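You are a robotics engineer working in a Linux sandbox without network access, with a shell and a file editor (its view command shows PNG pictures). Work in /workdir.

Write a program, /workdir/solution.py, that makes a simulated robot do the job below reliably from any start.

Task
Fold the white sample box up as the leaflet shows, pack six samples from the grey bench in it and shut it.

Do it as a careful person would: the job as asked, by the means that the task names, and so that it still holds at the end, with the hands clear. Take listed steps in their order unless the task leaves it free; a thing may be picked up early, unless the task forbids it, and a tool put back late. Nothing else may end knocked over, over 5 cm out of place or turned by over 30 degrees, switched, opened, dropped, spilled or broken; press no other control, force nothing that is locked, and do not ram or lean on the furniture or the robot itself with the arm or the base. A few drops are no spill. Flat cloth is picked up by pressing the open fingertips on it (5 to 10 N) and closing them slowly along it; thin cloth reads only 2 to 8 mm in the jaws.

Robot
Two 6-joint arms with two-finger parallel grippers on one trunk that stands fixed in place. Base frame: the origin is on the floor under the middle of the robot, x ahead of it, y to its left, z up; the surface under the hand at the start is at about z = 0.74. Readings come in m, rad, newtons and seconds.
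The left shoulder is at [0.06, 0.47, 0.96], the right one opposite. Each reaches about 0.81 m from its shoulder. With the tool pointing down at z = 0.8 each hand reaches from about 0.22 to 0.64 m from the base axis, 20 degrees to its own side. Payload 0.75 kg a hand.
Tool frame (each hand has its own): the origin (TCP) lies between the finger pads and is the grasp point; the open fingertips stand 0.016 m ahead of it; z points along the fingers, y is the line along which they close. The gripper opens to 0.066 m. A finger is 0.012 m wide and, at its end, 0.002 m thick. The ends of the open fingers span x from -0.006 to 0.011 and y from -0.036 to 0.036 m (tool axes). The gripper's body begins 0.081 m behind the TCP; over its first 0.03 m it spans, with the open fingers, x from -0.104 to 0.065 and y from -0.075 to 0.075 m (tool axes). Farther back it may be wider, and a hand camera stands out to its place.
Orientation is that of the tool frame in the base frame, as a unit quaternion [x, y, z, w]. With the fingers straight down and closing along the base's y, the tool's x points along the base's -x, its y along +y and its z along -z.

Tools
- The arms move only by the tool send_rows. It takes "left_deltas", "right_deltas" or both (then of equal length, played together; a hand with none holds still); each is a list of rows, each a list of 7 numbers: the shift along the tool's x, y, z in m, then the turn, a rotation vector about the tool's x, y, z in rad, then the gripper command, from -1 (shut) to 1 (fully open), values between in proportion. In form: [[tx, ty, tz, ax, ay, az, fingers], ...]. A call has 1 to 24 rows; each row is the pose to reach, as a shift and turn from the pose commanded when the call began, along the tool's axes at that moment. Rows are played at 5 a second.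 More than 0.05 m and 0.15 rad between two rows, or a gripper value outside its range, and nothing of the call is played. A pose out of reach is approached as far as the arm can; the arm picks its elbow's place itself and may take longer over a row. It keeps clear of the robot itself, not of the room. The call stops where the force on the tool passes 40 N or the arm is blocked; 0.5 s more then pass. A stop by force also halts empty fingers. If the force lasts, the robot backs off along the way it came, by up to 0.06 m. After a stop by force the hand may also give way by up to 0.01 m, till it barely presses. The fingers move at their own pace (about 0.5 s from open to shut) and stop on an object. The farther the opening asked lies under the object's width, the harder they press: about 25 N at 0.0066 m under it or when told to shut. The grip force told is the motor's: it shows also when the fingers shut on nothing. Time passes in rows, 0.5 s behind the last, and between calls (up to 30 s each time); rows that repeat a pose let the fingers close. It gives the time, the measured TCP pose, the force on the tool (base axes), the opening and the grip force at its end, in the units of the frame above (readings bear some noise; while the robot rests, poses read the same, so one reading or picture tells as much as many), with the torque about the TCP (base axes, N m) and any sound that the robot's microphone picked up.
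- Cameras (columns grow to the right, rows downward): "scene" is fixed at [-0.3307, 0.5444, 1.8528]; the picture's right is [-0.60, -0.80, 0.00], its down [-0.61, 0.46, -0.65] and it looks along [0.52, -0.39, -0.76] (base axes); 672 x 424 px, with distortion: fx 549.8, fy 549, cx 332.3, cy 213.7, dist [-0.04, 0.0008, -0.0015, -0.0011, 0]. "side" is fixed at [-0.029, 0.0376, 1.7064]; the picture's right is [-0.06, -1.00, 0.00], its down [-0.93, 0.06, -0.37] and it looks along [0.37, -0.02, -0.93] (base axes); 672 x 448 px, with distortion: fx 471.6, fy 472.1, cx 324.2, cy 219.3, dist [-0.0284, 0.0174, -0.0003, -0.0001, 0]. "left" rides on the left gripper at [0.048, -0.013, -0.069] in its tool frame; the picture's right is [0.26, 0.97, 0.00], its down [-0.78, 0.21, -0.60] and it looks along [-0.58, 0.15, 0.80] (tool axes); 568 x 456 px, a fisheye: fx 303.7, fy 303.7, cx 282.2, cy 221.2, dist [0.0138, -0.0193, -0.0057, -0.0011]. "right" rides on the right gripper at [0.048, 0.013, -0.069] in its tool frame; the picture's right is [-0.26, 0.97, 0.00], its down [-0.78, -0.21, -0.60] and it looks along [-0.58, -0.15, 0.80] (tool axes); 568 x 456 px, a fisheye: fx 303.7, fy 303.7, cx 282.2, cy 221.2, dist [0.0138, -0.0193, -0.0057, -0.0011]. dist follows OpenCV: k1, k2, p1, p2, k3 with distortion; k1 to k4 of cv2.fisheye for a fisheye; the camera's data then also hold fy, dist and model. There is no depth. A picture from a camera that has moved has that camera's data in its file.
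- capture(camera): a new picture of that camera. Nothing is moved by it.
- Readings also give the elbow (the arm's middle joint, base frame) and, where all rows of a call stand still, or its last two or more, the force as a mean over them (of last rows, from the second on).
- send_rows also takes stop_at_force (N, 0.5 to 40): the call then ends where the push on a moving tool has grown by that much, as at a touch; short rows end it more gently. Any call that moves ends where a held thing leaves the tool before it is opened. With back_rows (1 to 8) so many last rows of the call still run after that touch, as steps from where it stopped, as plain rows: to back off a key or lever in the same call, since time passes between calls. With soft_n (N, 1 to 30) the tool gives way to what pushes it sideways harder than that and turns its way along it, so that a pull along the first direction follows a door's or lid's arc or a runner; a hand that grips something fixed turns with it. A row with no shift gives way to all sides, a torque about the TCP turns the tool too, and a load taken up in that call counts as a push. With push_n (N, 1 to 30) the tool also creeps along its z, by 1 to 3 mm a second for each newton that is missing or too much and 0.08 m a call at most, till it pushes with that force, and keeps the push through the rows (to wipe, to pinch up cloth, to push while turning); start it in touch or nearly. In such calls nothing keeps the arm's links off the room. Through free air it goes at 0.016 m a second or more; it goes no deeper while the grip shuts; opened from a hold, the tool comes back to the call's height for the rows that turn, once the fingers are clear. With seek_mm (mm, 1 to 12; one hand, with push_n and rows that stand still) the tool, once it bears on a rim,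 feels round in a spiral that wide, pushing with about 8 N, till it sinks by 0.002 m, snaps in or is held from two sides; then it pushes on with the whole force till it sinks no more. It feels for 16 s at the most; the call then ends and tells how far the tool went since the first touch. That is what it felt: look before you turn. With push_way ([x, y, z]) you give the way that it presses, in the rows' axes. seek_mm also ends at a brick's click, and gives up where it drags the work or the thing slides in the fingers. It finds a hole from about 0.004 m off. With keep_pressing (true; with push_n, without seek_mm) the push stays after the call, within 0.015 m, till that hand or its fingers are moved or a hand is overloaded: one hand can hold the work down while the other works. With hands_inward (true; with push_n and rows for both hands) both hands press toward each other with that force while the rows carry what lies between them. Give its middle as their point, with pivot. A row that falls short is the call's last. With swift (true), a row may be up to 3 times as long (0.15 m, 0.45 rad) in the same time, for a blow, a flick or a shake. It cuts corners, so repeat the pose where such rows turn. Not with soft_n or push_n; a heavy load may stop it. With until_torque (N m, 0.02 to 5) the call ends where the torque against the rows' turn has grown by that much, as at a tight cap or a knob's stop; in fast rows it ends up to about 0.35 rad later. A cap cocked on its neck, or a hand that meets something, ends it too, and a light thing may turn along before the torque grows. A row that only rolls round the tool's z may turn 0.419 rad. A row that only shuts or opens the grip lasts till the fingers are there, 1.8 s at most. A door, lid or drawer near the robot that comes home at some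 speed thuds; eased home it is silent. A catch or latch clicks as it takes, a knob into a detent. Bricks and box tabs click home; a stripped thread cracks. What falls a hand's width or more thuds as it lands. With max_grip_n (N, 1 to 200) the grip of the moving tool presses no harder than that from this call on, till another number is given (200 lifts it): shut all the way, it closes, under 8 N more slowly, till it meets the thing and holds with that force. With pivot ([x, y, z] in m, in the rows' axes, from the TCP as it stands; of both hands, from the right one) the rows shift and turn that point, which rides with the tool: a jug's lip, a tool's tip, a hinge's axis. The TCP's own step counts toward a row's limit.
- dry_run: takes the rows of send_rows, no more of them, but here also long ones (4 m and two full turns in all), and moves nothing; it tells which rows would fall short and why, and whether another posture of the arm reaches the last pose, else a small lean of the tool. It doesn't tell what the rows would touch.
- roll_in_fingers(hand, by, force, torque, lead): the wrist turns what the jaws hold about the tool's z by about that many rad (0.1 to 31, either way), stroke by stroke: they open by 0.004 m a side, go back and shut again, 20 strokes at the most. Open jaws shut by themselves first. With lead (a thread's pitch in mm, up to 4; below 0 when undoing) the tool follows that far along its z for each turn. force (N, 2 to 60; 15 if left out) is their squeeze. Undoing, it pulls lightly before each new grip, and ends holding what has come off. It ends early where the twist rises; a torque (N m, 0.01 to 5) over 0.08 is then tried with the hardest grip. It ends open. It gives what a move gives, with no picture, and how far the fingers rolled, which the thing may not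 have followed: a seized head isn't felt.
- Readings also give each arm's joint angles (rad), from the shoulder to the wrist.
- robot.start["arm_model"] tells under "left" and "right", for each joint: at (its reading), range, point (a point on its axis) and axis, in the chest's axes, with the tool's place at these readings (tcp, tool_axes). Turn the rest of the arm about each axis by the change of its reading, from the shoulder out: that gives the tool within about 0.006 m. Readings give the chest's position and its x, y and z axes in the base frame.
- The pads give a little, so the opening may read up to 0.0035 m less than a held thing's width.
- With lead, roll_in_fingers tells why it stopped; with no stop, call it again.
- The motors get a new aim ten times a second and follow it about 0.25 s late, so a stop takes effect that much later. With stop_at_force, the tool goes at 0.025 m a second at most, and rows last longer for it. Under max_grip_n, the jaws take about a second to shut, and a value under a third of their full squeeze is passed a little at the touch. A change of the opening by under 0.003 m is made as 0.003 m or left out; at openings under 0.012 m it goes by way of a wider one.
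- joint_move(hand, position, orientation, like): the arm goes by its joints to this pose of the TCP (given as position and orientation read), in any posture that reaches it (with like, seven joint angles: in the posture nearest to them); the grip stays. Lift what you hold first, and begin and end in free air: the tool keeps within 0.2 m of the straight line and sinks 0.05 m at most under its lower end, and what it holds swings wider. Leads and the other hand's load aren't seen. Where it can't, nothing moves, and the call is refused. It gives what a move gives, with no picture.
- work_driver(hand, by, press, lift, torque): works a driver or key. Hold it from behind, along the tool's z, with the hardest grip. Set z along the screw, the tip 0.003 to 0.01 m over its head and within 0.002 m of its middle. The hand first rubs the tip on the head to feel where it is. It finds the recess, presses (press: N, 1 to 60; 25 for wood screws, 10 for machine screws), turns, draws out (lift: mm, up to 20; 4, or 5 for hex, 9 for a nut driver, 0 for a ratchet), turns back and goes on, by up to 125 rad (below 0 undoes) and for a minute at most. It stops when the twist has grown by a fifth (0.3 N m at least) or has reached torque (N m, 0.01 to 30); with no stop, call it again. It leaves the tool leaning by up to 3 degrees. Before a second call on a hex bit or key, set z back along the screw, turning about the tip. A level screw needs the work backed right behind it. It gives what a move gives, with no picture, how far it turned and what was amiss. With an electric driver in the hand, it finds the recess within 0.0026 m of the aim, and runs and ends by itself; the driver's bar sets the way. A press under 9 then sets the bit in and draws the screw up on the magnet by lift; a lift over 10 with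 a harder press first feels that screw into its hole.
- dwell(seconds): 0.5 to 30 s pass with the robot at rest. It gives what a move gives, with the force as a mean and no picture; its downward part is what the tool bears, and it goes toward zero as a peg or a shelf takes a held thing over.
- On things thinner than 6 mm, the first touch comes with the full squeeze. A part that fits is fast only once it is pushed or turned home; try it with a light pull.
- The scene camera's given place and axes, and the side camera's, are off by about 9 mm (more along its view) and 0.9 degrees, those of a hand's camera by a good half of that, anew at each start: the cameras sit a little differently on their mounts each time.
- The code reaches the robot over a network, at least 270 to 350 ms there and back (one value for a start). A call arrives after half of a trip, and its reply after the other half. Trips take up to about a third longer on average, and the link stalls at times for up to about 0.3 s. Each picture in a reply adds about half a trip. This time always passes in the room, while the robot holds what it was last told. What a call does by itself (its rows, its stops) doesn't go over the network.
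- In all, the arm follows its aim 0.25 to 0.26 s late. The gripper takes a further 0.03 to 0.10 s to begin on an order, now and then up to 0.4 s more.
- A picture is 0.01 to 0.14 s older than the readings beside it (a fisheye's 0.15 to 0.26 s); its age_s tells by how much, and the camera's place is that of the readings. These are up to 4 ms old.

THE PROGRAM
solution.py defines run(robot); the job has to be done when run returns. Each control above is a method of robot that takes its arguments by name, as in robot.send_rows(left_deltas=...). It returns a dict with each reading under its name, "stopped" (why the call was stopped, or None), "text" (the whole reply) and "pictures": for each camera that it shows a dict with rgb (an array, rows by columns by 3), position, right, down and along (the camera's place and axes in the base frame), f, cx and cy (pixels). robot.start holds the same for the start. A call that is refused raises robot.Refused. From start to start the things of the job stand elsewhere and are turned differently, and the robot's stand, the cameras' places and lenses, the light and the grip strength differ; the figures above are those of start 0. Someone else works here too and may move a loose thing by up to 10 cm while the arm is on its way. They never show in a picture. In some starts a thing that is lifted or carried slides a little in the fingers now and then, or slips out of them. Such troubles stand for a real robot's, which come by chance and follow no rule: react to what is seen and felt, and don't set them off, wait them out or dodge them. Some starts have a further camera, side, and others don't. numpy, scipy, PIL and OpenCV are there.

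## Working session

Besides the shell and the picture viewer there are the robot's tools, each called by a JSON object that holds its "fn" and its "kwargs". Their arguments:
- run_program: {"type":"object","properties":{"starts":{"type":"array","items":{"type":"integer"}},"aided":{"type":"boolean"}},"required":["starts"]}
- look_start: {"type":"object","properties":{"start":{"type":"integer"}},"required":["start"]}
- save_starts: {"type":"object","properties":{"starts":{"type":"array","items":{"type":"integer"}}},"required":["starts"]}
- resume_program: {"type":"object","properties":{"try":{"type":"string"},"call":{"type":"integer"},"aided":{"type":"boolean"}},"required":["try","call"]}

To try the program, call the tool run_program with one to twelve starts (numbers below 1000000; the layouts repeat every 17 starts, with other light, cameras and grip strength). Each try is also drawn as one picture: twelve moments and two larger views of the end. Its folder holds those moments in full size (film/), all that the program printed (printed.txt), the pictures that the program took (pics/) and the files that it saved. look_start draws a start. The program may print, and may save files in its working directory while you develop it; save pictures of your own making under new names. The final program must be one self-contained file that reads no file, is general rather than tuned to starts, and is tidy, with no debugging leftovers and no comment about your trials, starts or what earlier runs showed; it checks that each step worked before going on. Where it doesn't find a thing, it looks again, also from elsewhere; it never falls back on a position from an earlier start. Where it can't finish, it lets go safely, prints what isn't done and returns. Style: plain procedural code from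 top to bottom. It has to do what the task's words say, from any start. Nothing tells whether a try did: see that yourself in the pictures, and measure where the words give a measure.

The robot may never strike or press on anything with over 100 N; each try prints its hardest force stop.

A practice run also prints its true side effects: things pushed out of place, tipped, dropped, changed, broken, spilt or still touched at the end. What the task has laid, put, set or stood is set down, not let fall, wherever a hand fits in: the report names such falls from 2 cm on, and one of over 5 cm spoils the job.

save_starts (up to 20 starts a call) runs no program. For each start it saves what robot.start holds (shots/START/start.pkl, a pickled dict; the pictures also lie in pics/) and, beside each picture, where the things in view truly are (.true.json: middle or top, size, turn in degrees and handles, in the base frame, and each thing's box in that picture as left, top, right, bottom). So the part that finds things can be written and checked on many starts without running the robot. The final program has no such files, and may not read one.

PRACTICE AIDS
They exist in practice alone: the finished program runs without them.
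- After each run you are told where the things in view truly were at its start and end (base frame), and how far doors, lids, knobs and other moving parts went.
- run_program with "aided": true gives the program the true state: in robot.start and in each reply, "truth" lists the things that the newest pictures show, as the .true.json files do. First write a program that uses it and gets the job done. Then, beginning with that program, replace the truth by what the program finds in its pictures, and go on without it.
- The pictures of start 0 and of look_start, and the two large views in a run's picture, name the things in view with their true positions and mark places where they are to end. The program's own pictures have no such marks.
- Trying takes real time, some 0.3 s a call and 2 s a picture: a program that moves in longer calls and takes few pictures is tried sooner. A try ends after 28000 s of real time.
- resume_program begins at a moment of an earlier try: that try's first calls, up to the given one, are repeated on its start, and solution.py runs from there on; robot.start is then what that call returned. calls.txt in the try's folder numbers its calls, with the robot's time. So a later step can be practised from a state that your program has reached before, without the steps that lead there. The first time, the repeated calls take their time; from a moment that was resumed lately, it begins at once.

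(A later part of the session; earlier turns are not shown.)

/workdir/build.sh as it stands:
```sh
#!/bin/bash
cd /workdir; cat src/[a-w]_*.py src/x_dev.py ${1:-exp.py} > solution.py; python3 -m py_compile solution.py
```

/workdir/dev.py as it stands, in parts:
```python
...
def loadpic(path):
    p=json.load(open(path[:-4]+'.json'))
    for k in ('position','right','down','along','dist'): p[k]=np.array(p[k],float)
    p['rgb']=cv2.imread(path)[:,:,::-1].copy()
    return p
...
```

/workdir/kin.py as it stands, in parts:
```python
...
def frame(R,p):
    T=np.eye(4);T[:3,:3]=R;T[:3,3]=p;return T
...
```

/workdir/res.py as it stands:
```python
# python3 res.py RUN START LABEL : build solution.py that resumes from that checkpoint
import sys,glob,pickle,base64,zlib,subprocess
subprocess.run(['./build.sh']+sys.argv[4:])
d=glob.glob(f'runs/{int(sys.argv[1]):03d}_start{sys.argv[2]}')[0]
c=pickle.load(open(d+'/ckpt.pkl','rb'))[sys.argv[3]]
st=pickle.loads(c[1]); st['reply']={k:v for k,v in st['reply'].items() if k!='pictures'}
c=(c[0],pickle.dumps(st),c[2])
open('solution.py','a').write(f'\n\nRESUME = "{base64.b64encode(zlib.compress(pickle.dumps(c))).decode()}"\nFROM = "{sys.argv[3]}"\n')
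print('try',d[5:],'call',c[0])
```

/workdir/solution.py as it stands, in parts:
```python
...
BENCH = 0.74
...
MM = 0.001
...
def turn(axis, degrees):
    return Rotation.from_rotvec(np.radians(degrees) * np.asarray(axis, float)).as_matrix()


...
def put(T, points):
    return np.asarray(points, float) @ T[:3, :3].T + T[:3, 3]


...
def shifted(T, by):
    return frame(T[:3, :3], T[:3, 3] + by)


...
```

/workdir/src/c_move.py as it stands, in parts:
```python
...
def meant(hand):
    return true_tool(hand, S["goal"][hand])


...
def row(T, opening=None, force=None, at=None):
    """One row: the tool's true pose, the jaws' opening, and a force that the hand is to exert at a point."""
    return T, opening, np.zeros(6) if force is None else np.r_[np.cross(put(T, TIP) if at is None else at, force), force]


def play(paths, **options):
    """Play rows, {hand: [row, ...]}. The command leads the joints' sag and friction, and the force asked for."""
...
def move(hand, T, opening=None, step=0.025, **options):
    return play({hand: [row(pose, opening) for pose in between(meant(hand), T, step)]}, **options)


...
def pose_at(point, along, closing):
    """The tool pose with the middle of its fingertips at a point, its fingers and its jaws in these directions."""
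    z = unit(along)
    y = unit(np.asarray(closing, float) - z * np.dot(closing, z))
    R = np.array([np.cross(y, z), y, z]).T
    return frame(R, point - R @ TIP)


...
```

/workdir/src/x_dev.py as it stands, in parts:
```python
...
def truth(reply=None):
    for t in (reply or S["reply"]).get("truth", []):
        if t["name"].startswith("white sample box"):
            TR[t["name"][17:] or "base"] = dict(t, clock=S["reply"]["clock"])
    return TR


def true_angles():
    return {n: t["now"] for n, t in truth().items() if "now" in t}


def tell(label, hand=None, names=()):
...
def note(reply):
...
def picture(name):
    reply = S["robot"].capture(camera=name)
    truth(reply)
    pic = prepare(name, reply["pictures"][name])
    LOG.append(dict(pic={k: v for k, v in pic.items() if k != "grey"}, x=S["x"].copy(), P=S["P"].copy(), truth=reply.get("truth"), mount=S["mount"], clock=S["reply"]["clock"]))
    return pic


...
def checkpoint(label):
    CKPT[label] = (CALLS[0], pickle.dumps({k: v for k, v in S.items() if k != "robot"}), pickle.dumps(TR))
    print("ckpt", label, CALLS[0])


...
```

{"fn": "resume_program", "kwargs": {"try": "011_start11", "call": 33, "aided": true}}

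```text
start 11: the program ran to its end; ended at 169 s after 35 calls; force stops 0; side effects: none; picture: runs/013_start11/film.png
truly, at the start (base frame, m): white sample box middle [0.48, 0.226, 0.741], turned 1.0 degrees; sample middle [0.414, -0.045, 0.749], turned -101.0 degrees; white sample box inside top [0.48, 0.228, 0.743], turned 1.0 degrees; sample middle [0.547, -0.108, 0.749], turned -69.0 degrees; sample middle [0.347, -0.136, 0.749], turned -111.0 degrees; sample middle [0.313, -0.037, 0.749], turned -60.0 degrees; sample middle [0.462, -0.192, 0.749], turned -83.0 degrees; sample middle [0.551, -0.187, 0.749], turned -87.0 degrees; white sample box left front ear middle [0.362, 0.118, 0.741], turned to -0.0 degrees (shut 90.0, open 0.0); white sample box left side middle [0.361, 0.225, 0.741], turned to 0.0 degrees (shut 90.0, open 0.0); white sample box front wall middle [0.481, 0.122, 0.741], turned to -0.0 degrees (shut 90.0, open 0.0); white sample box wall top middle [0.482, 0.096, 0.741], turned to -0.0 degrees (shut 90.0, open 0.0); white sample box inner wall middle [0.482, 0.071, 0.741], turned to 0.0 degrees (shut 90.0, open 0.0); white sample box left back ear middle [0.36, 0.329, 0.741], turned to 0.0 degrees (shut 90.0, open 0.0); white sample box back wall middle [0.479, 0.331, 0.741], turned to -0.0 degrees (shut 90.0, open 0.0); white sample box right front ear middle [0.6, 0.121, 0.741], turned to -0.0 degrees (shut 90.0, open 0.0)
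truly, at the end (base frame, m): white sample box middle [0.489, 0.237, 0.742], turned 3.0 degrees; sample middle [0.414, -0.045, 0.749], turned -101.0 degrees; white sample box inside top [0.489, 0.238, 0.743], turned 3.0 degrees; sample middle [0.547, -0.108, 0.749], turned -69.0 degrees; sample middle [0.347, -0.136, 0.749], turned -111.0 degrees; sample middle [0.313, -0.037, 0.749], turned -60.0 degrees; sample middle [0.462, -0.192, 0.749], turned -83.0 degrees; sample middle [0.551, -0.187, 0.749], turned -87.0 degrees; white sample box left side middle [0.385, 0.231, 0.763], turned to 70.8 degrees (shut 90.0, open 0.0); white sample box left front ear middle [0.391, 0.125, 0.763], turned to -0.0 degrees (shut 90.0, open 0.0); white sample box left back ear middle [0.379, 0.335, 0.763], turned to -0.0 degrees (shut 90.0, open 0.0); white sample box front wall middle [0.494, 0.133, 0.742], turned to 0.3 degrees (shut 90.0, open 0.0); white sample box back wall middle [0.483, 0.341, 0.741], turned to -0.0 degrees (shut 90.0, open 0.0); white sample box wall top middle [0.496, 0.107, 0.742], turned to -0.0 degrees (shut 90.0, open 0.0); white sample box inner wall middle [0.497, 0.081, 0.742], turned to -0.0 degrees (shut 90.0, open 0.0); white sample box left lid wing middle [0.369, 0.437, 0.742], turned to 0.0 degrees (shut 90.0, open 0.0)
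truly, parts that move: white sample box left front ear turns from 90 (shut) to 0 (open) degrees: -0 at the start, -0 to -0 on the way, -0 at the end; white sample box left side turns from 90 (shut) to 0 (open) degrees: 0 at the start, 0 to 129 on the way, 70.8 at the end; white sample box front wall turns from 90 (shut) to 0 (open) degrees: -0 at the start, -0 to 0.4 on the way, 0.3 at the end; white sample box wall top turns from 90 (shut) to 0 (open) degrees: -0 at the start, -0 to -0 on the way, -0 at the end; white sample box inner wall turns from 90 (shut) to 0 (open) degrees: 0 at the start, 0 to 0 on the way, -0 at the end; white sample box left back ear turns from 90 (shut) to 0 (open) degrees: 0 at the start, 0 to 0 on the way, -0 at the end; white sample box back wall turns from 90 (shut) to 0 (open) degrees: -0 at the start, -0.2 to 0.1 on the way, -0 at the end; white sample box right front ear turns from 90 (shut) to 0 (open) degrees: -0 at the start, -0 to -0 on the way, -0 at the end
75s grip: box 485,226,1 ls=42 |l -109,1,16 lag 2.5,-0.1,-1.3 w2.3 g30 F-3,1,6
78s fold 75: box 481,227,0 ls=73 |l -103,2,24 lag -1.0,1.0,-1.3 w2.0 g28 F-7,6,5
81s open: box 485,230,2 ls=37 |l -108,1,20 lag -0.1,0.7,-0.8 w65.9 g0 F2,-1,4
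83s rest: box 485,230,2 ls=37 |l -136,0,63 lag -0.6,-1.0,-0.2 w65.9 g0 F5,-4,-5
89s grip: box 486,231,2 ls=45 |l -106,1,16 lag 0.3,-0.5,-0.9 w2.0 g29 F-4,3,4
93s fold 90: box 485,231,1 ls=88 |l -92,2,24 lag -1.1,-0.1,0.1 w2.0 g29 F-5,3,5
98s open: box 488,234,3 ls=45 |l -100,3,21 lag 0.8,1.0,-0.1 w65.9 g0 F3,-2,-4
99s rest: box 488,234,3 ls=45 |l -121,0,64 lag 2.2,-0.9,-2.5 w65.9 g0 F5,-5,-5
106s grip: box 488,234,3 ls=45 |l -104,6,16 lag -0.1,2.2,-0.9 w2.0 g29 F-3,3,4
111s fold 110: box 488,234,3 ls=109 |l -82,5,22 lag -1.1,0.3,0.3 w2.0 g29 F-6,3,7
116s open: box 488,236,3 ls=57 |l -94,5,23 lag 0.8,0.7,0.1 w65.9 g0 F7,-5,-4
117s rest: box 488,236,3 ls=57 |l -112,4,70 lag -1.3,0.9,0.1 w65.9 g0 F4,-4,-4
124s grip: box 488,236,3 ls=56 |l -102,5,21 lag -1.7,-0.5,1.3 w2.0 g29 F-3,4,4
131s fold 130: box 489,236,3 ls=129 |l -72,5,21 lag 1.7,-1.5,2.3 w2.0 g29 F-8,3,9
137s open: box 489,237,3 ls=71 |l -91,7,22 lag -0.9,0.7,-1.1 w65.5 g0 F4,-3,-5
138s rest: box 489,237,3 ls=71 |l -92,5,73 lag 1.2,-1.4,-0.5 w65.5 g0 F-0,2,-5
ckpt folded 67
169s wait: box 489,237,3 ls=71
```

```bash
cd /workdir
python3 - <<'EOF'
import pickle,numpy as np
np.set_printoptions(precision=2,suppress=True)
L=pickle.load(open('runs/013_start11/log.pkl','rb'))
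for e in L:
    if 'r' in e:
        r=e['r']; a=[t['now'] for t in r['truth'] if t['name'].endswith('left side')]
        print(r['clock'],a,r['left_width'],r['left_force'],r['left_ft_torque'])
EOF
```

```text
67.1 [30.8] 0.0624 [-1.4, 0.4, -4.4] [-0.12, -0.03, -0.06]
69.7 [30.8] 0.0363 [1.7, -1.0, 4.0] [-0.03, 0.15, -0.04]
71.0 [30.8] 0.0363 [-4.0, 4.0, 4.6] [0.1, -0.08, 0.07]
72.6 [30.8] 0.0363 [-2.9, 2.8, 4.8] [0.13, -0.1, 0.1]
74.8 [42.2] 0.0023 [-3.0, 1.4, 6.0] [0.02, -0.1, 0.12]
77.8 [73.3] 0.002 [-6.8, 5.7, 5.1] [-0.3, -0.26, -0.12]
81.2 [37.0] 0.0659 [2.1, -1.0, 3.9] [-0.05, 0.13, -0.12]
82.7 [37.0] 0.0659 [4.7, -4.0, -5.0] [-0.11, 0.0, -0.03]
84.0 [37.0] 0.0359 [1.6, -1.3, 2.8] [0.03, 0.14, -0.03]
85.3 [37.0] 0.0359 [-4.1, 3.5, 3.2] [0.12, -0.08, 0.03]
87.0 [37.0] 0.0359 [-3.1, 4.1, 4.5] [0.02, 0.09, -0.02]
88.9 [44.7] 0.002 [-4.2, 2.5, 4.4] [0.08, -0.09, 0.19]
93.0 [88.0] 0.002 [-5.1, 2.8, 5.3] [0.3, -0.29, 0.06]
97.5 [45.3] 0.0659 [3.5, -2.1, -3.6] [0.16, -0.01, -0.01]
99.0 [45.3] 0.0659 [4.8, -5.2, -4.7] [-0.1, -0.05, 0.04]
100.4 [45.3] 0.0359 [1.5, -1.1, 3.2] [0.02, 0.11, -0.09]
101.9 [45.3] 0.0359 [-2.9, 1.1, 3.8] [0.15, -0.08, 0.05]
103.5 [45.3] 0.0359 [-3.9, 2.9, 5.2] [0.12, -0.1, 0.03]
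105.7 [45.4] 0.002 [-2.7, 3.4, 4.2] [-0.03, 0.13, 0.04]
111.2 [108.8] 0.002 [-6.5, 2.8, 7.1] [0.22, -0.21, 0.1]
116.0 [57.1] 0.0659 [6.7, -4.5, -4.0] [0.12, 0.06, 0.0]
117.4 [57.1] 0.0659 [4.2, -4.4, -4.1] [-0.12, -0.04, 0.01]
118.9 [57.1] 0.0359 [5.9, -5.7, -4.3] [-0.05, 0.06, -0.1]
120.2 [57.1] 0.0359 [-1.7, 1.8, 4.0] [0.09, 0.01, -0.01]
121.8 [57.1] 0.0359 [-3.5, 3.3, 3.7] [0.14, -0.01, 0.04]
123.9 [56.5] 0.002 [-2.9, 3.5, 4.5] [-0.15, 0.02, -0.29]
129.7 [123.5] 0.002 [-10.2, 4.3, 10.0] [-0.01, -0.09, 0.13]
130.9 [129.0] 0.002 [-8.3, 2.8, 9.5] [0.21, -0.02, -0.13]
136.7 [70.8] 0.0655 [4.3, -3.2, -4.6] [-0.05, -0.1, 0.06]
138.2 [70.8] 0.0655 [-0.5, 1.6, -4.8] [-0.02, -0.14, 0.06]
169.1 [70.8] 0.0655 [1.5, -1.0, -2.1] [0.03, -0.06, 0.05]
```

```bash
cd /workdir; python3 - <<'EOF'
from dev import *
p=loadpic(glob.glob('shots/4/pics/*side.png')[0])
im=p['rgb'][:,:,::-1]
ims=[]
for s,n in ((4,'side'),(13,'side'),(5,'side')):
    im=cv2.imread(glob.glob(f'shots/{s}/pics/*{n}.png')[0]); print(im.shape)
im=cv2.imread(glob.glob('shots/4/pics/*side.png')[0])[0:230,0:300]
cv2.imwrite('tmp/a.png',cv2.resize(cv2.warpAffine(im,cv2.getRotationMatrix2D((140,100),-30,1),(300,230)),None,fx=4,fy=4,interpolation=cv2.INTER_CUBIC))
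EOF
ls pics tmp | head -50
```

```text
(448, 672, 3)
(448, 672, 3)
(448, 672, 3)
pics:

tmp:
a.png
cal1.pkl
cal7.pkl
dq1left.pkl
dq1right.pkl
dq7left.pkl
dq7right.pkl
fing_left0.png
fing_left33.png
fing_left66.png
fing_right0.png
fing_right33.png
fing_right66.png
m_left0.png
m_left1.png
m_right0.png
m_right1.png
m_scene0.png
m_scene1.png
m_side0.png
m_side1.png
mosaic.npy
```

```bash
cd /workdir
cat > exp.py <<'EOF'

def true_box():
    t = truth(); b = t["base"]
    return frame(turn(Z, b["yaw"]), [*b["centre"][:2], BENCH])


def experiment(robot):
    h = "left"
    ang = lambda: true_angles()["left side"]
    for top, wait in ((150, 0), (150, 30), (165, 0), (180, 0), (180, 10)):
        B = true_box(); O = put(B, [-0.0965, 0, 0.0015]); out = -B[:3, 0]
        way = lambda t: out * np.cos(np.radians(t)) + Z * np.sin(np.radians(t))
        at = lambda t, r: pose_at(O + way(t) * r * MM, -way(t), way(t + 90))
        def outer(t, r, tool, w, force=0):
            tip = O + way(t) * r * MM - way(t + 90) * 0.0015
            return row(pose_at(tip + way(tool + 90) * w * MM / 2, -way(tool), way(tool + 90)), w * MM, way(t + 90) * force, tip)
        t0 = ang()
        move(h, at(t0, 65), 0.036); move(h, at(t0, 26), step=0.01)
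        play({h: [row(meant(h), w) for w in (0.024, 0.012, 0, 0, 0)]})
        play({h: [row(at(t, 26), 0, -Z * 3) for t in np.linspace(t0, 133, 12)]}); tell("grip", h)
        play({h: [outer(133 + 7 * k, 26, 133 - 48 * k, 3 + 50 * k, 4) for k in np.linspace(0, 1, 14)[1:]]}); tell("rolled", h)
        play({h: [outer(t, 26, 85, 53, 5) for t in np.linspace(140, top, 10)]}); tell(f"down {top}", h); picture("left")
        if wait:
            note(robot.dwell(seconds=wait))
        play({h: [outer(t, 26, 85, 53) for t in np.linspace(top, 75, 20)]})
        move(h, shifted(meant(h), Z * 0.05)); tell("rest")
    checkpoint("folded")
EOF
python3 res.py 13 11 folded
```

```text
try 013_start11 call 67
```

{"fn": "resume_program", "kwargs": {"try": "013_start11", "call": 67, "aided": true}}

```text
start 11: the program crashed; ended at 245 s after 34 calls; force stops 0; side effects: sample box left side is still touched; picture: runs/014_start11/film.png
truly, at the start (base frame, m): white sample box middle [0.48, 0.226, 0.741], turned 1.0 degrees; sample middle [0.414, -0.045, 0.749], turned -101.0 degrees; white sample box inside top [0.48, 0.228, 0.743], turned 1.0 degrees; sample middle [0.547, -0.108, 0.749], turned -69.0 degrees; sample middle [0.347, -0.136, 0.749], turned -111.0 degrees; sample middle [0.313, -0.037, 0.749], turned -60.0 degrees; sample middle [0.462, -0.192, 0.749], turned -83.0 degrees; sample middle [0.551, -0.187, 0.749], turned -87.0 degrees; white sample box left front ear middle [0.362, 0.118, 0.741], turned to -0.0 degrees (shut 90.0, open 0.0); white sample box left side middle [0.361, 0.225, 0.741], turned to 0.0 degrees (shut 90.0, open 0.0); white sample box front wall middle [0.481, 0.122, 0.741], turned to -0.0 degrees (shut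 90.0, open 0.0); white sample box wall top middle [0.482, 0.096, 0.741], turned to -0.0 degrees (shut 90.0, open 0.0); white sample box inner wall middle [0.482, 0.071, 0.741], turned to 0.0 degrees (shut 90.0, open 0.0); white sample box left back ear middle [0.36, 0.329, 0.741], turned to 0.0 degrees (shut 90.0, open 0.0); white sample box back wall middle [0.479, 0.331, 0.741], turned to -0.0 degrees (shut 90.0, open 0.0); white sample box right front ear middle [0.6, 0.121, 0.741], turned to -0.0 degrees (shut 90.0, open 0.0)
truly, at the end (base frame, m): white sample box middle [0.58, 0.259, 0.741], turned 8.0 degrees; sample middle [0.414, -0.045, 0.749], turned -101.0 degrees; white sample box inside top [0.58, 0.26, 0.743], turned 8.0 degrees; sample middle [0.547, -0.108, 0.749], turned -69.0 degrees; sample middle [0.347, -0.136, 0.749], turned -111.0 degrees; sample middle [0.313, -0.037, 0.749], turned -60.0 degrees; sample middle [0.462, -0.192, 0.749], turned -83.0 degrees; sample middle [0.551, -0.187, 0.749], turned -87.0 degrees; white sample box left side middle [0.493, 0.247, 0.762], turned to 112.4 degrees (shut 90.0, open 0.0); white sample box left front ear middle [0.507, 0.141, 0.762], turned to -0.2 degrees (shut 90.0, open 0.0); white sample box left back ear middle [0.479, 0.35, 0.762], turned to -0.1 degrees (shut 90.0, open 0.0); white sample box front wall middle [0.594, 0.155, 0.742], turned to 0.0 degrees (shut 90.0, open 0.0); white sample box back wall middle [0.566, 0.362, 0.741], turned to -0.0 degrees (shut 90.0, open 0.0); white sample box wall top middle [0.598, 0.13, 0.742], turned to 0.0 degrees (shut 90.0, open 0.0); white sample box inner wall middle [0.601, 0.104, 0.742], turned to -0.0 degrees (shut 90.0, open 0.0); white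 sample box right side middle [0.698, 0.275, 0.742], turned to 0.0 degrees (shut 90.0, open 0.0)
truly, parts that move: white sample box left front ear turns from 90 (shut) to 0 (open) degrees: -0 at the start, -0.2 to -0 on the way, -0.2 at the end; white sample box left side turns from 90 (shut) to 0 (open) degrees: 0 at the start, 0 to 132.2 on the way, 112.4 at the end; white sample box front wall turns from 90 (shut) to 0 (open) degrees: -0 at the start, -0 to 0.4 on the way, 0 at the end; white sample box wall top turns from 90 (shut) to 0 (open) degrees: -0 at the start, -0 to -0 on the way, 0 at the end; white sample box inner wall turns from 90 (shut) to 0 (open) degrees: 0 at the start, 0 to 0 on the way, -0 at the end; white sample box left back ear turns from 90 (shut) to 0 (open) degrees: 0 at the start, -0.1 to 0 on the way, -0.1 at the end; white sample box back wall turns from 90 (shut) to 0 (open) degrees: -0 at the start, -0.2 to 0.2 on the way, -0 at the end; white sample box right front ear turns from 90 (shut) to 0 (open) degrees: -0 at the start, -0 to -0 on the way, -0 at the end
ag 0.2,-1.0,-0.0 w2.0 g29 F-11,5,7
150s rolled: box 514,239,5 ls=84 |l -40,10,20 lag 2.4,1.3,-1.9 w52.6 g1 F7,-4,-4
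153s down 150: box 517,239,5 ls=82 |l -38,10,15 lag 1.4,0.8,-2.7 w52.6 g0 F-9,5,3
160s rest: box 518,239,6 ls=73
168s grip: box 519,238,6 ls=132 |l -41,3,19 lag -1.1,-2.4,-1.1 w2.0 g29 F-15,6,5
172s rolled: box 541,246,8 ls=86 |l -11,11,19 lag 2.1,2.8,-2.6 w53.4 g0 F9,-6,-3
175s down 150: box 543,246,7 ls=84 |l -10,10,15 lag 0.4,2.3,-2.7 w53.4 g0 F-10,5,3
213s rest: box 544,245,8 ls=74
   ## left hand out of reach, approached as far as the arm can: row 12 (row 12: joint 2 at its end (1 is at the shoulder); short by 0.003 m and 0.052 rad)
221s grip: box 543,247,8 ls=129 |l -16,6,22 lag 0.0,0.0,0.0 w2.0 g29 F-15,6,7
224s rolled: box 572,254,6 ls=88 |l 20,18,22 lag 6.5,6.1,0.4 w53.0 g0 F9,-5,-4
227s down 165: box 575,253,6 ls=84 |l 23,16,12 lag 3.9,3.3,-0.1 w53.0 g1 F-7,2,4
234s rest: box 575,253,7 ls=75
   ## left hand out of reach, approached as far as the arm can: row 11 (row 11: joint 2 at its end (1 is at the shoulder); short by 0.004 m and 0.087 rad)
242s grip: box 579,258,8 ls=121 |l 18,20,26 lag 0.0,0.0,0.0 w2.0 g29 F-16,6,4
   ## left hand out of reach, approached as far as the arm can: row 1 (row 1: joint 2 at its end (1 is at the shoulder); short by 0.006 m and 0.087 rad)
244s rolled: box 580,259,8 ls=112 |l 15,20,26 lag 0.0,0.0,0.0 w8.2 g1 F-9,3,4
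Traceback (most recent call last):
  File "solution.py", line 702, in run
    experiment(robot)
    ~~~~~~~~~~^^^^^^^
  File "solution.py", line 739, in experiment
    play({h: [outer(t, 26, 85, 53, 5) for t in np.linspace(140, top, 10)]}); tell(f"down {top}", h); picture("left")
    ~~~~^^^^^^^^^^^^^^^^^^^^^^^^^^^^^^^^^^^^^^^^^^^^^^^^^^^^^^^^^^^^^^^^^^^
  File "solution.py", line 526, in play
    reply = note(S["robot"].send_rows(**rows, **options))
                 ~~~~~~~~~~~~~~~~~~~~^^^^^^^^^^^^^^^^^^^
  File "solution.py", line 677, in call
    return getattr(self.robot, name)(**kw)
           ~~~~~~~~~~~~~~~~~~~~~~~~~^^^^^^
Refused: row 1 steps farther than a row can; nothing moved
```

```bash
cd /workdir; ls; wc -l src/*.py
```

```text
__pycache__
ba.py
build.sh
dev.py
errm.py
errm2.py
exp.py
fing.py
flat.py
kin.py
mont.py
mot0.py
pics
res.py
runs
shots
solution.py
src
start0
t_cal.py
t_fric.py
t_kp.py
t_kp2.py
tmp
top.py
  212 src/a_geom.py
  215 src/b_see.py
  144 src/c_move.py
  146 src/x_dev.py
  717 total
```

```bash
cd /workdir; cat src/a_geom.py; cat src/c_move.py
```

```text
"""Fold the sample box as its leaflet shows, pack the six samples in it and shut it."""
import cv2
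import numpy as np
from scipy import ndimage
from scipy.spatial.transform import Rotation

HANDS = ("left", "right")
BENCH = 0.74
CARD = 0.003
MM = 0.001
X, Y, Z = np.eye(3)
S = {}


class Stuck(Exception):
    """A step that could not be finished."""


# ---------------------------------------------------------------- frames

def turn(axis, degrees):
    return Rotation.from_rotvec(np.radians(degrees) * np.asarray(axis, float)).as_matrix()


def frame(R=np.eye(3), p=(0, 0, 0)):
    T = np.eye(4)
    T[:3, :3], T[:3, 3] = R, p
    return T


def inv(T):
    return frame(T[:3, :3].T, -T[:3, :3].T @ T[:3, 3])


def put(T, points):
    return np.asarray(points, float) @ T[:3, :3].T + T[:3, 3]


def unit(v):
    return np.asarray(v, float) / (np.linalg.norm(v, axis=-1, keepdims=True) + 1e-12)


def spin(v):
    return cv2.Rodrigues(np.array(v, float))[0]


def rotvec(R):
    return Rotation.from_matrix(R).as_rotvec()


def small(e):
    """The frame of a rotation vector and a shift."""
    return frame(spin(e[:3]), e[3:])


def about(point, axis, degrees):
    R = turn(axis, degrees)
    return frame(R, point - R @ point)


def shifted(T, by):
    return frame(T[:3, :3], T[:3, 3] + by)


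def blend(A, B, t):
    return frame(A[:3, :3] @ spin(t * rotvec(A[:3, :3].T @ B[:3, :3])), A[:3, 3] * (1 - t) + B[:3, 3] * t)


def twists(T):
    """The six motions of a frame about and along its own axes, as columns (turn, speed at the origin)."""
    axes = T[:3, :3].T
    return np.r_[np.c_[axes, np.cross(T[:3, 3], axes)], np.c_[0 * axes, axes]].T


# ---------------------------------------------------------------- arms

SIGN = {"left": np.array([-1, 1, 1, -1, 1, -1.0]), "right": np.ones(6)}
SHOULDER = {"left": np.array([0.06, 0.47, 0.96]), "right": np.array([0.06, -0.47, 0.96])}
LOW = np.array([-3.05, -1.81, 0.2, -3.05, -1.83, -3.05])
HIGH = np.array([3.05, 1.22, 3.1, 3.05, 2.19, 3.05])
FLANGE = frame([[0, 0, 1], [0, 1, 0], [-1, 0, 0]], [0.1998, 0, 0])
AXES = (Z, Y, Y, X, Y, X)
LINKS = (np.eye(4), frame(turn(Y, -90), [0.06, 0, 0.3]), frame(p=[0.3, 0, 0]), np.eye(4), np.eye(4), FLANGE)
GIVE = np.array([0.012, 0.0038, 0.0044, 0.03, 0.02, 0.05])
TIP = np.array([0.0035, 0, 0.016])
JAW = 0.066


def chain(hand, q, errors=np.zeros(42)):
    """The frames before each joint and that of the tool; each carries six small errors."""
    T, frames = frame(p=SHOULDER[hand]), []
    for j, angle in enumerate(q * SIGN[hand]):
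        T = T @ small(errors[6 * j:6 * j + 6])
        frames.append(T)
        T = T @ frame(spin(AXES[j] * angle)) @ LINKS[j]
    return frames + [T @ small(errors[36:42])]


def joints_for(hand, T, like=None):
    """Joint angles for a tool pose (the nearest stretch if out of reach); the wrist is turned as in `like`."""
    R = T[:3, :3] @ FLANGE[:3, :3].T
    w = T[:3, 3] - R[:, 0] * FLANGE[0, 3] - SHOULDER[hand]
    upper, crook = np.hypot(0.06, 0.3), np.arctan2(0.06, 0.3)
    d = np.clip(np.linalg.norm(w), 0.02, upper + 0.29999)
    waist = np.arctan2(w[1], w[0])
    lift = np.arctan2(np.hypot(w[0], w[1]), w[2]) - np.arccos((upper ** 2 + d * d - 0.09) / (2 * upper * d)) - crook
    elbow = np.pi - np.arccos((upper ** 2 + 0.09 - d * d) / (0.6 * upper)) + crook
    M = (spin(Z * waist) @ spin(Y * (lift + elbow - np.pi / 2))).T @ R
    roll, pitch, twist = np.arctan2(M[1, 0], -M[2, 0]), np.arccos(np.clip(M[0, 0], -1, 1)), np.arctan2(M[0, 1], M[0, 2])
    q = np.array([waist, lift, elbow, roll, pitch, twist]) * SIGN[hand]
    flipped = q - np.pi * np.sign(q) * [0, 0, 0, 1, 0, 1] - 2 * q * [0, 0, 0, 0, 1, 0]
    return q if like is None or abs(q - like).sum() <= abs(flipped - like).sum() else flipped


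def slack(q):
    """How far the joints are from their nearest limit, in rad."""
    return min((q - LOW).min(), (HIGH - q).min())


# ---------------------------------------------------------------- the box (mm, as it lies flat)

def mirrored(points):
    return [(-x, y) for x, y in points[::-1]]


def symmetric(points):
    return points + mirrored(points)


SIDE = [(96.5, -78.5), (141.4, -78.5), (141.4, 78.5), (96.5, 78.5)]
FRONT_EAR = [(99.5, -135.6), (130.1, -135.6), (139.5, -117.1), (139.5, -78.5), (99.5, -78.5)]
BACK_EAR = [(99.5, 78.5), (139.4, 78.5), (139.4, 111), (129.3, 130.8), (99.5, 130.8)]
WING = [(92.5, 133.9), (100.3, 136.7), (109.4, 143.6), (118.4, 155.4), (128.7, 174.6), (128.7, 258.4), (92.5, 272.5)]
# name: parent, a point of the crease, its axis, the outline
PANELS = {
    "base": (None, (0, 0), Z, symmetric([(96.5, -81.5), (96.5, 81.5)])),
    "left side": ("base", (-96.5, 0), Y, mirrored(SIDE)),
    "right side": ("base", (96.5, 0), -Y, SIDE),
    "left front ear": ("left side", (0, -78.5), -X, mirrored(FRONT_EAR)),
    "right front ear": ("right side", (0, -78.5), -X, FRONT_EAR),
    "left back ear": ("left side", (0, 78.5), X, mirrored(BACK_EAR)),
    "right back ear": ("right side", (0, 78.5), X, BACK_EAR),
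    "front wall": ("base", (0, -81.5), -X, symmetric([(97.5, -126.5), (97.5, -81.5)])),
    "wall top": ("front wall", (0, -126.5), -X, symmetric([(94, -133.5), (94, -126.5)])),
    "inner wall": ("wall top", (0, -133.5), -X, symmetric([(90.8, -175.5), (93.6, -133.5)])),
    "back wall": ("base", (0, 81.5), X, symmetric([(96.5, 81.5), (96.5, 126.5)])),
    "lid": ("back wall", (0, 126.5), X, symmetric([(92.5, 126.5), (92.5, 279.5)])),
    "left lid wing": ("lid", (-92.5, 0), Y, mirrored(WING)),
    "right lid wing": ("lid", (92.5, 0), -Y, WING),
    "lid flap": ("lid", (0, 279.5), X, symmetric([(87, 279.5), (75.4, 315.6)])),
}
NAMES = list(PANELS)
FOLDS = NAMES[1:]


def crease(name):
    """A point of the crease and its axis, in the flat blank."""
    _, (x, y), axis, _ = PANELS[name]
    return np.array([x * MM, y * MM, CARD / 2]), axis


def panel_frames(base, angles):
    """Where each panel has carried the flat blank's frame; angles in degrees by name."""
    frames = {"base": base}
    for name in FOLDS:
        frames[name] = frames[PANELS[name][0]] @ about(*crease(name), angles[name])
    return frames


def hangs_on(name, fold):
    return name is not None and (name == fold or hangs_on(PANELS[name][0], fold))


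def rim_points():
    """Points along every panel's outline: panel, place, outward normal, and whether they lie on a crease."""
    rows = []
    for index, name in enumerate(NAMES):
        corners = np.array(PANELS[name][3]) * MM
        creases = [crease(n) for n in FOLDS if name in (n, PANELS[n][0])]
        for a, b in zip(corners, np.roll(corners, -1, 0)):
            length = np.linalg.norm(b - a)
            way = (b - a) / length
            for s in np.linspace(0.0025, length - 0.0025, int(length / 0.005)) if length > 0.008 else []:
                p = np.r_[a + way * s, CARD / 2]
                joined = any(np.linalg.norm(np.cross(p - c, axis)) < 1e-4 for c, axis in creases)
                if name == "inner wall" and p[1] < -0.175:
                    if min(abs(abs(p[0]) - 0.0345), abs(abs(p[0]) - 0.0705)) < 0.003:
                        continue
                    p[1] -= CARD * (0.0345 < abs(p[0]) < 0.0705)
                rows.append([index, *p, way[1], -way[0], 0, joined])
    rows = np.array(rows)
    return rows[:, 0].astype(int), rows[:, 1:4], rows[:, 4:7], rows[:, 7] > 0


RIM_PANEL, RIM_PLACE, RIM_NORMAL, RIM_CREASE = rim_points()
CARRIES = np.array([[hangs_on(name, fold) for fold in FOLDS] for name in NAMES])


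def first_hit(frames, eye, ways, skip=None):
    """For rays from the eye: the distance to the first panel met (inf if none) and its index."""
    best, which = np.full(len(ways), np.inf), np.full(len(ways), -1)
    for index, name in enumerate(NAMES):
        T = frames[name]
        o, d = put(inv(T), eye), ways @ T[:3, :3]
        t = (CARD / 2 - o[2]) / (d[:, 2] + 1e-12)
        at = o[:2] + t[:, None] * d[:, :2]
        corners = np.array(PANELS[name][3]) * MM
        edges = np.roll(corners, -1, 0) - corners
        inside = ((at[:, None, 1] - corners[:, 1]) * edges[:, 0] >= (at[:, None, 0] - corners[:, 0]) * edges[:, 1]).all(1)
        nearer = inside & (t > 0) & (t < best) & (skip != index)
        best[nearer], which[nearer] = t[nearer], index
    return best, which


# ---------------------------------------------------------------- moving

def joint_lags(hand, q):
    """How far each joint sags under the arm's weight, and how far its friction holds it back, in rad."""
    frames = chain(hand, q)
    points = np.array([frames[1][:3, 3], frames[2][:3, 3], frames[4][:3, 3], put(frames[6], [-0.015, 0, -0.1])])
    weights = np.array([4.0, 6.1, 6.9, 6.1])
    load = np.zeros(6)
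    for j, first in ((1, 0), (2, 1), (3, 3), (4, 3)):
        load[j] = np.cross(weights[first:] @ (points[first:] - frames[j][:3, 3]), -Z) @ frames[j][:3, :3] @ AXES[j] * SIGN[hand][j]
    return load * [0, 0.0026, 0.0025, 0.012, 0.012, 0], [0.0035, 0.003, 0.004, 0.002, 0.002, 0.005] + abs(load) * [0, 0.0013, 0.0013, 0, 0, 0]


def note(reply):
    S["reply"] = reply
    for hand in HANDS:
        q = np.delete(reply[hand + "_joint angles"], 2)
        S["q"][hand] = joints_for(hand, frame(chain(hand, q)[-1][:3, :3], reply[hand + "_position"] + S["tcp_fix"][hand] @ chain(hand, q)[-1][:3, :3].T), q)
    return reply


def begin(robot):
    start = robot.start
    S.update(robot=robot, q={}, aim={}, goal={}, drag={}, strain={}, mount={}, tcp_fix={}, opening={})
    begin_estimate()
    for hand in HANDS:
        model = start["arm_model"][hand]
        q = np.delete(model["at"], 2)
        T = chain(hand, q)[-1]
        S["mount"][hand] = inv(T) @ given_pose(start["pictures"][hand])
        S["tcp_fix"][hand] = (T[:3, 3] - model["tcp"] - start["chest position"]) @ T[:3, :3]
        S["q"][hand], S["goal"][hand], S["opening"][hand] = q, q, JAW
        S["drag"][hand] = S["strain"][hand] = np.zeros(6)
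    S["reply"] = start


def solve(hand, T, like):
    """The joint readings at which the tool truly is at T."""
    q = joints_for(hand, T, like)
    for _ in range(3):
        q = joints_for(hand, T @ inv(true_tool(hand, q)) @ chain(hand, q)[-1], q)
    return q


def where(hand):
    return true_tool(hand, S["q"][hand])


def meant(hand):
    return true_tool(hand, S["goal"][hand])


def told(hand, q):
    """The pose to command for joint angles q."""
    return chain(hand, q)[-1] @ frame(p=-S["tcp_fix"][hand])


def swing(hand, T):
    """Go to T by the joints, through free air."""
    q = solve(hand, T, S["goal"][hand])
    aim = told(hand, q)
    note(S["robot"].joint_move(hand=hand, position=aim[:3, 3].tolist(), like=np.insert(q, 2, 0).tolist(),
                               orientation=Rotation.from_matrix(aim[:3, :3]).as_quat().tolist()))
    S["aim"][hand], S["goal"][hand], S["drag"][hand], S["strain"][hand] = aim, q, np.zeros(6), np.zeros(6)


def between(A, B, step=0.025, degrees=6):
    count = int(max(np.linalg.norm(B[:3, 3] - A[:3, 3]) / step, np.degrees(np.linalg.norm(rotvec(A[:3, :3].T @ B[:3, :3]))) / degrees)) + 1
    return [blend(A, B, (k + 1) / count) for k in range(count)]


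def row(T, opening=None, force=None, at=None):
    """One row: the tool's true pose, the jaws' opening, and a force that the hand is to exert at a point."""
    return T, opening, np.zeros(6) if force is None else np.r_[np.cross(put(T, TIP) if at is None else at, force), force]


def play(paths, **options):
    """Play rows, {hand: [row, ...]}. The command leads the joints' sag and friction, and the force asked for."""
    count = max(len(path) for path in paths.values())
    for first in range(0, count, 24):
        rows = {}
        for hand, path in paths.items():
            origin, rows[hand + "_deltas"] = inv(S["aim"][hand]), []
            for k in range(first, min(count, first + 24)):
                T, opening, wrench = path[min(k, len(path) - 1)]
                S["opening"][hand] = S["opening"][hand] if opening is None else opening
                q = solve(hand, T, S["goal"][hand])
                torques = [wrench @ twists(F)[:, :3] @ axis for F, axis in zip(chain(hand, q), AXES)]
                strain = GIVE * SIGN[hand] * torques
                S["drag"][hand] = np.clip(S["drag"][hand] + (q + strain - S["goal"][hand] - S["strain"][hand]) / 0.002, -1, 1)
                sag, friction = joint_lags(hand, q)
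                S["goal"][hand], S["strain"][hand] = q, strain
                S["aim"][hand] = told(hand, q + strain - sag + 0.9 * friction * S["drag"][hand])
                delta = origin @ S["aim"][hand]
                grip = np.clip(2 * S["opening"][hand] / JAW - 1, -1, 1)
                rows[hand + "_deltas"].append(np.r_[delta[:3, 3], rotvec(delta[:3, :3]), grip].tolist())
        reply = note(S["robot"].send_rows(**rows, **options))
        if reply["stopped"] or any("out of reach" in key for key in reply):
            for hand in paths:
                S["aim"][hand], S["goal"][hand], S["strain"][hand] = told(hand, S["q"][hand]), S["q"][hand], np.zeros(6)
            return False
    return True


def move(hand, T, opening=None, step=0.025, **options):
    return play({hand: [row(pose, opening) for pose in between(meant(hand), T, step)]}, **options)


def settle(hand, T, within=0.0008, tries=3):
    """Bring the fingertips to T against the joints' friction."""
    for _ in range(tries):
        if np.linalg.norm(put(where(hand), TIP) - put(T, TIP)) < within:
            break
        q = solve(hand, T, S["goal"][hand])
        miss = q - S["q"][hand]
        sag, friction = joint_lags(hand, q)
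        lead = joints_for(hand, S["aim"][hand] @ frame(p=S["tcp_fix"][hand]), q) - S["q"][hand] + sag
        way = np.sign(miss) * (abs(miss) > 0.0008)
        lead = np.where(way == 0, lead, way * np.maximum(lead * way, 0.8 * friction))
        aim = told(hand, q - sag + lead)
        delta = inv(S["aim"][hand]) @ aim
        row = np.r_[delta[:3, 3], rotvec(delta[:3, :3]), np.clip(2 * S["opening"][hand] / JAW - 1, -1, 1)].tolist()
        S["aim"][hand], S["goal"][hand], S["drag"][hand] = aim, q, np.clip(lead / friction, -1, 1)
        note(S["robot"].send_rows(**{hand + "_deltas": [row, row]}))


def picture(name):
    return prepare(name, S["robot"].capture(camera=name)["pictures"][name])


def pose_at(point, along, closing):
    """The tool pose with the middle of its fingertips at a point, its fingers and its jaws in these directions."""
    z = unit(along)
    y = unit(np.asarray(closing, float) - z * np.dot(closing, z))
    R = np.array([np.cross(y, z), y, z]).T
    return frame(R, point - R @ TIP)


def view_pose(hand, target, distance, along, closing):
    """The tool pose whose camera has the target a little above the middle of its picture."""
    R = pose_at(target, along, closing)[:3, :3]
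    return frame(R, target - R @ (S["mount"][hand][:3, 3] + distance * unit(S["mount"][hand][:3, :3] @ [0, -0.25, 1])))
```

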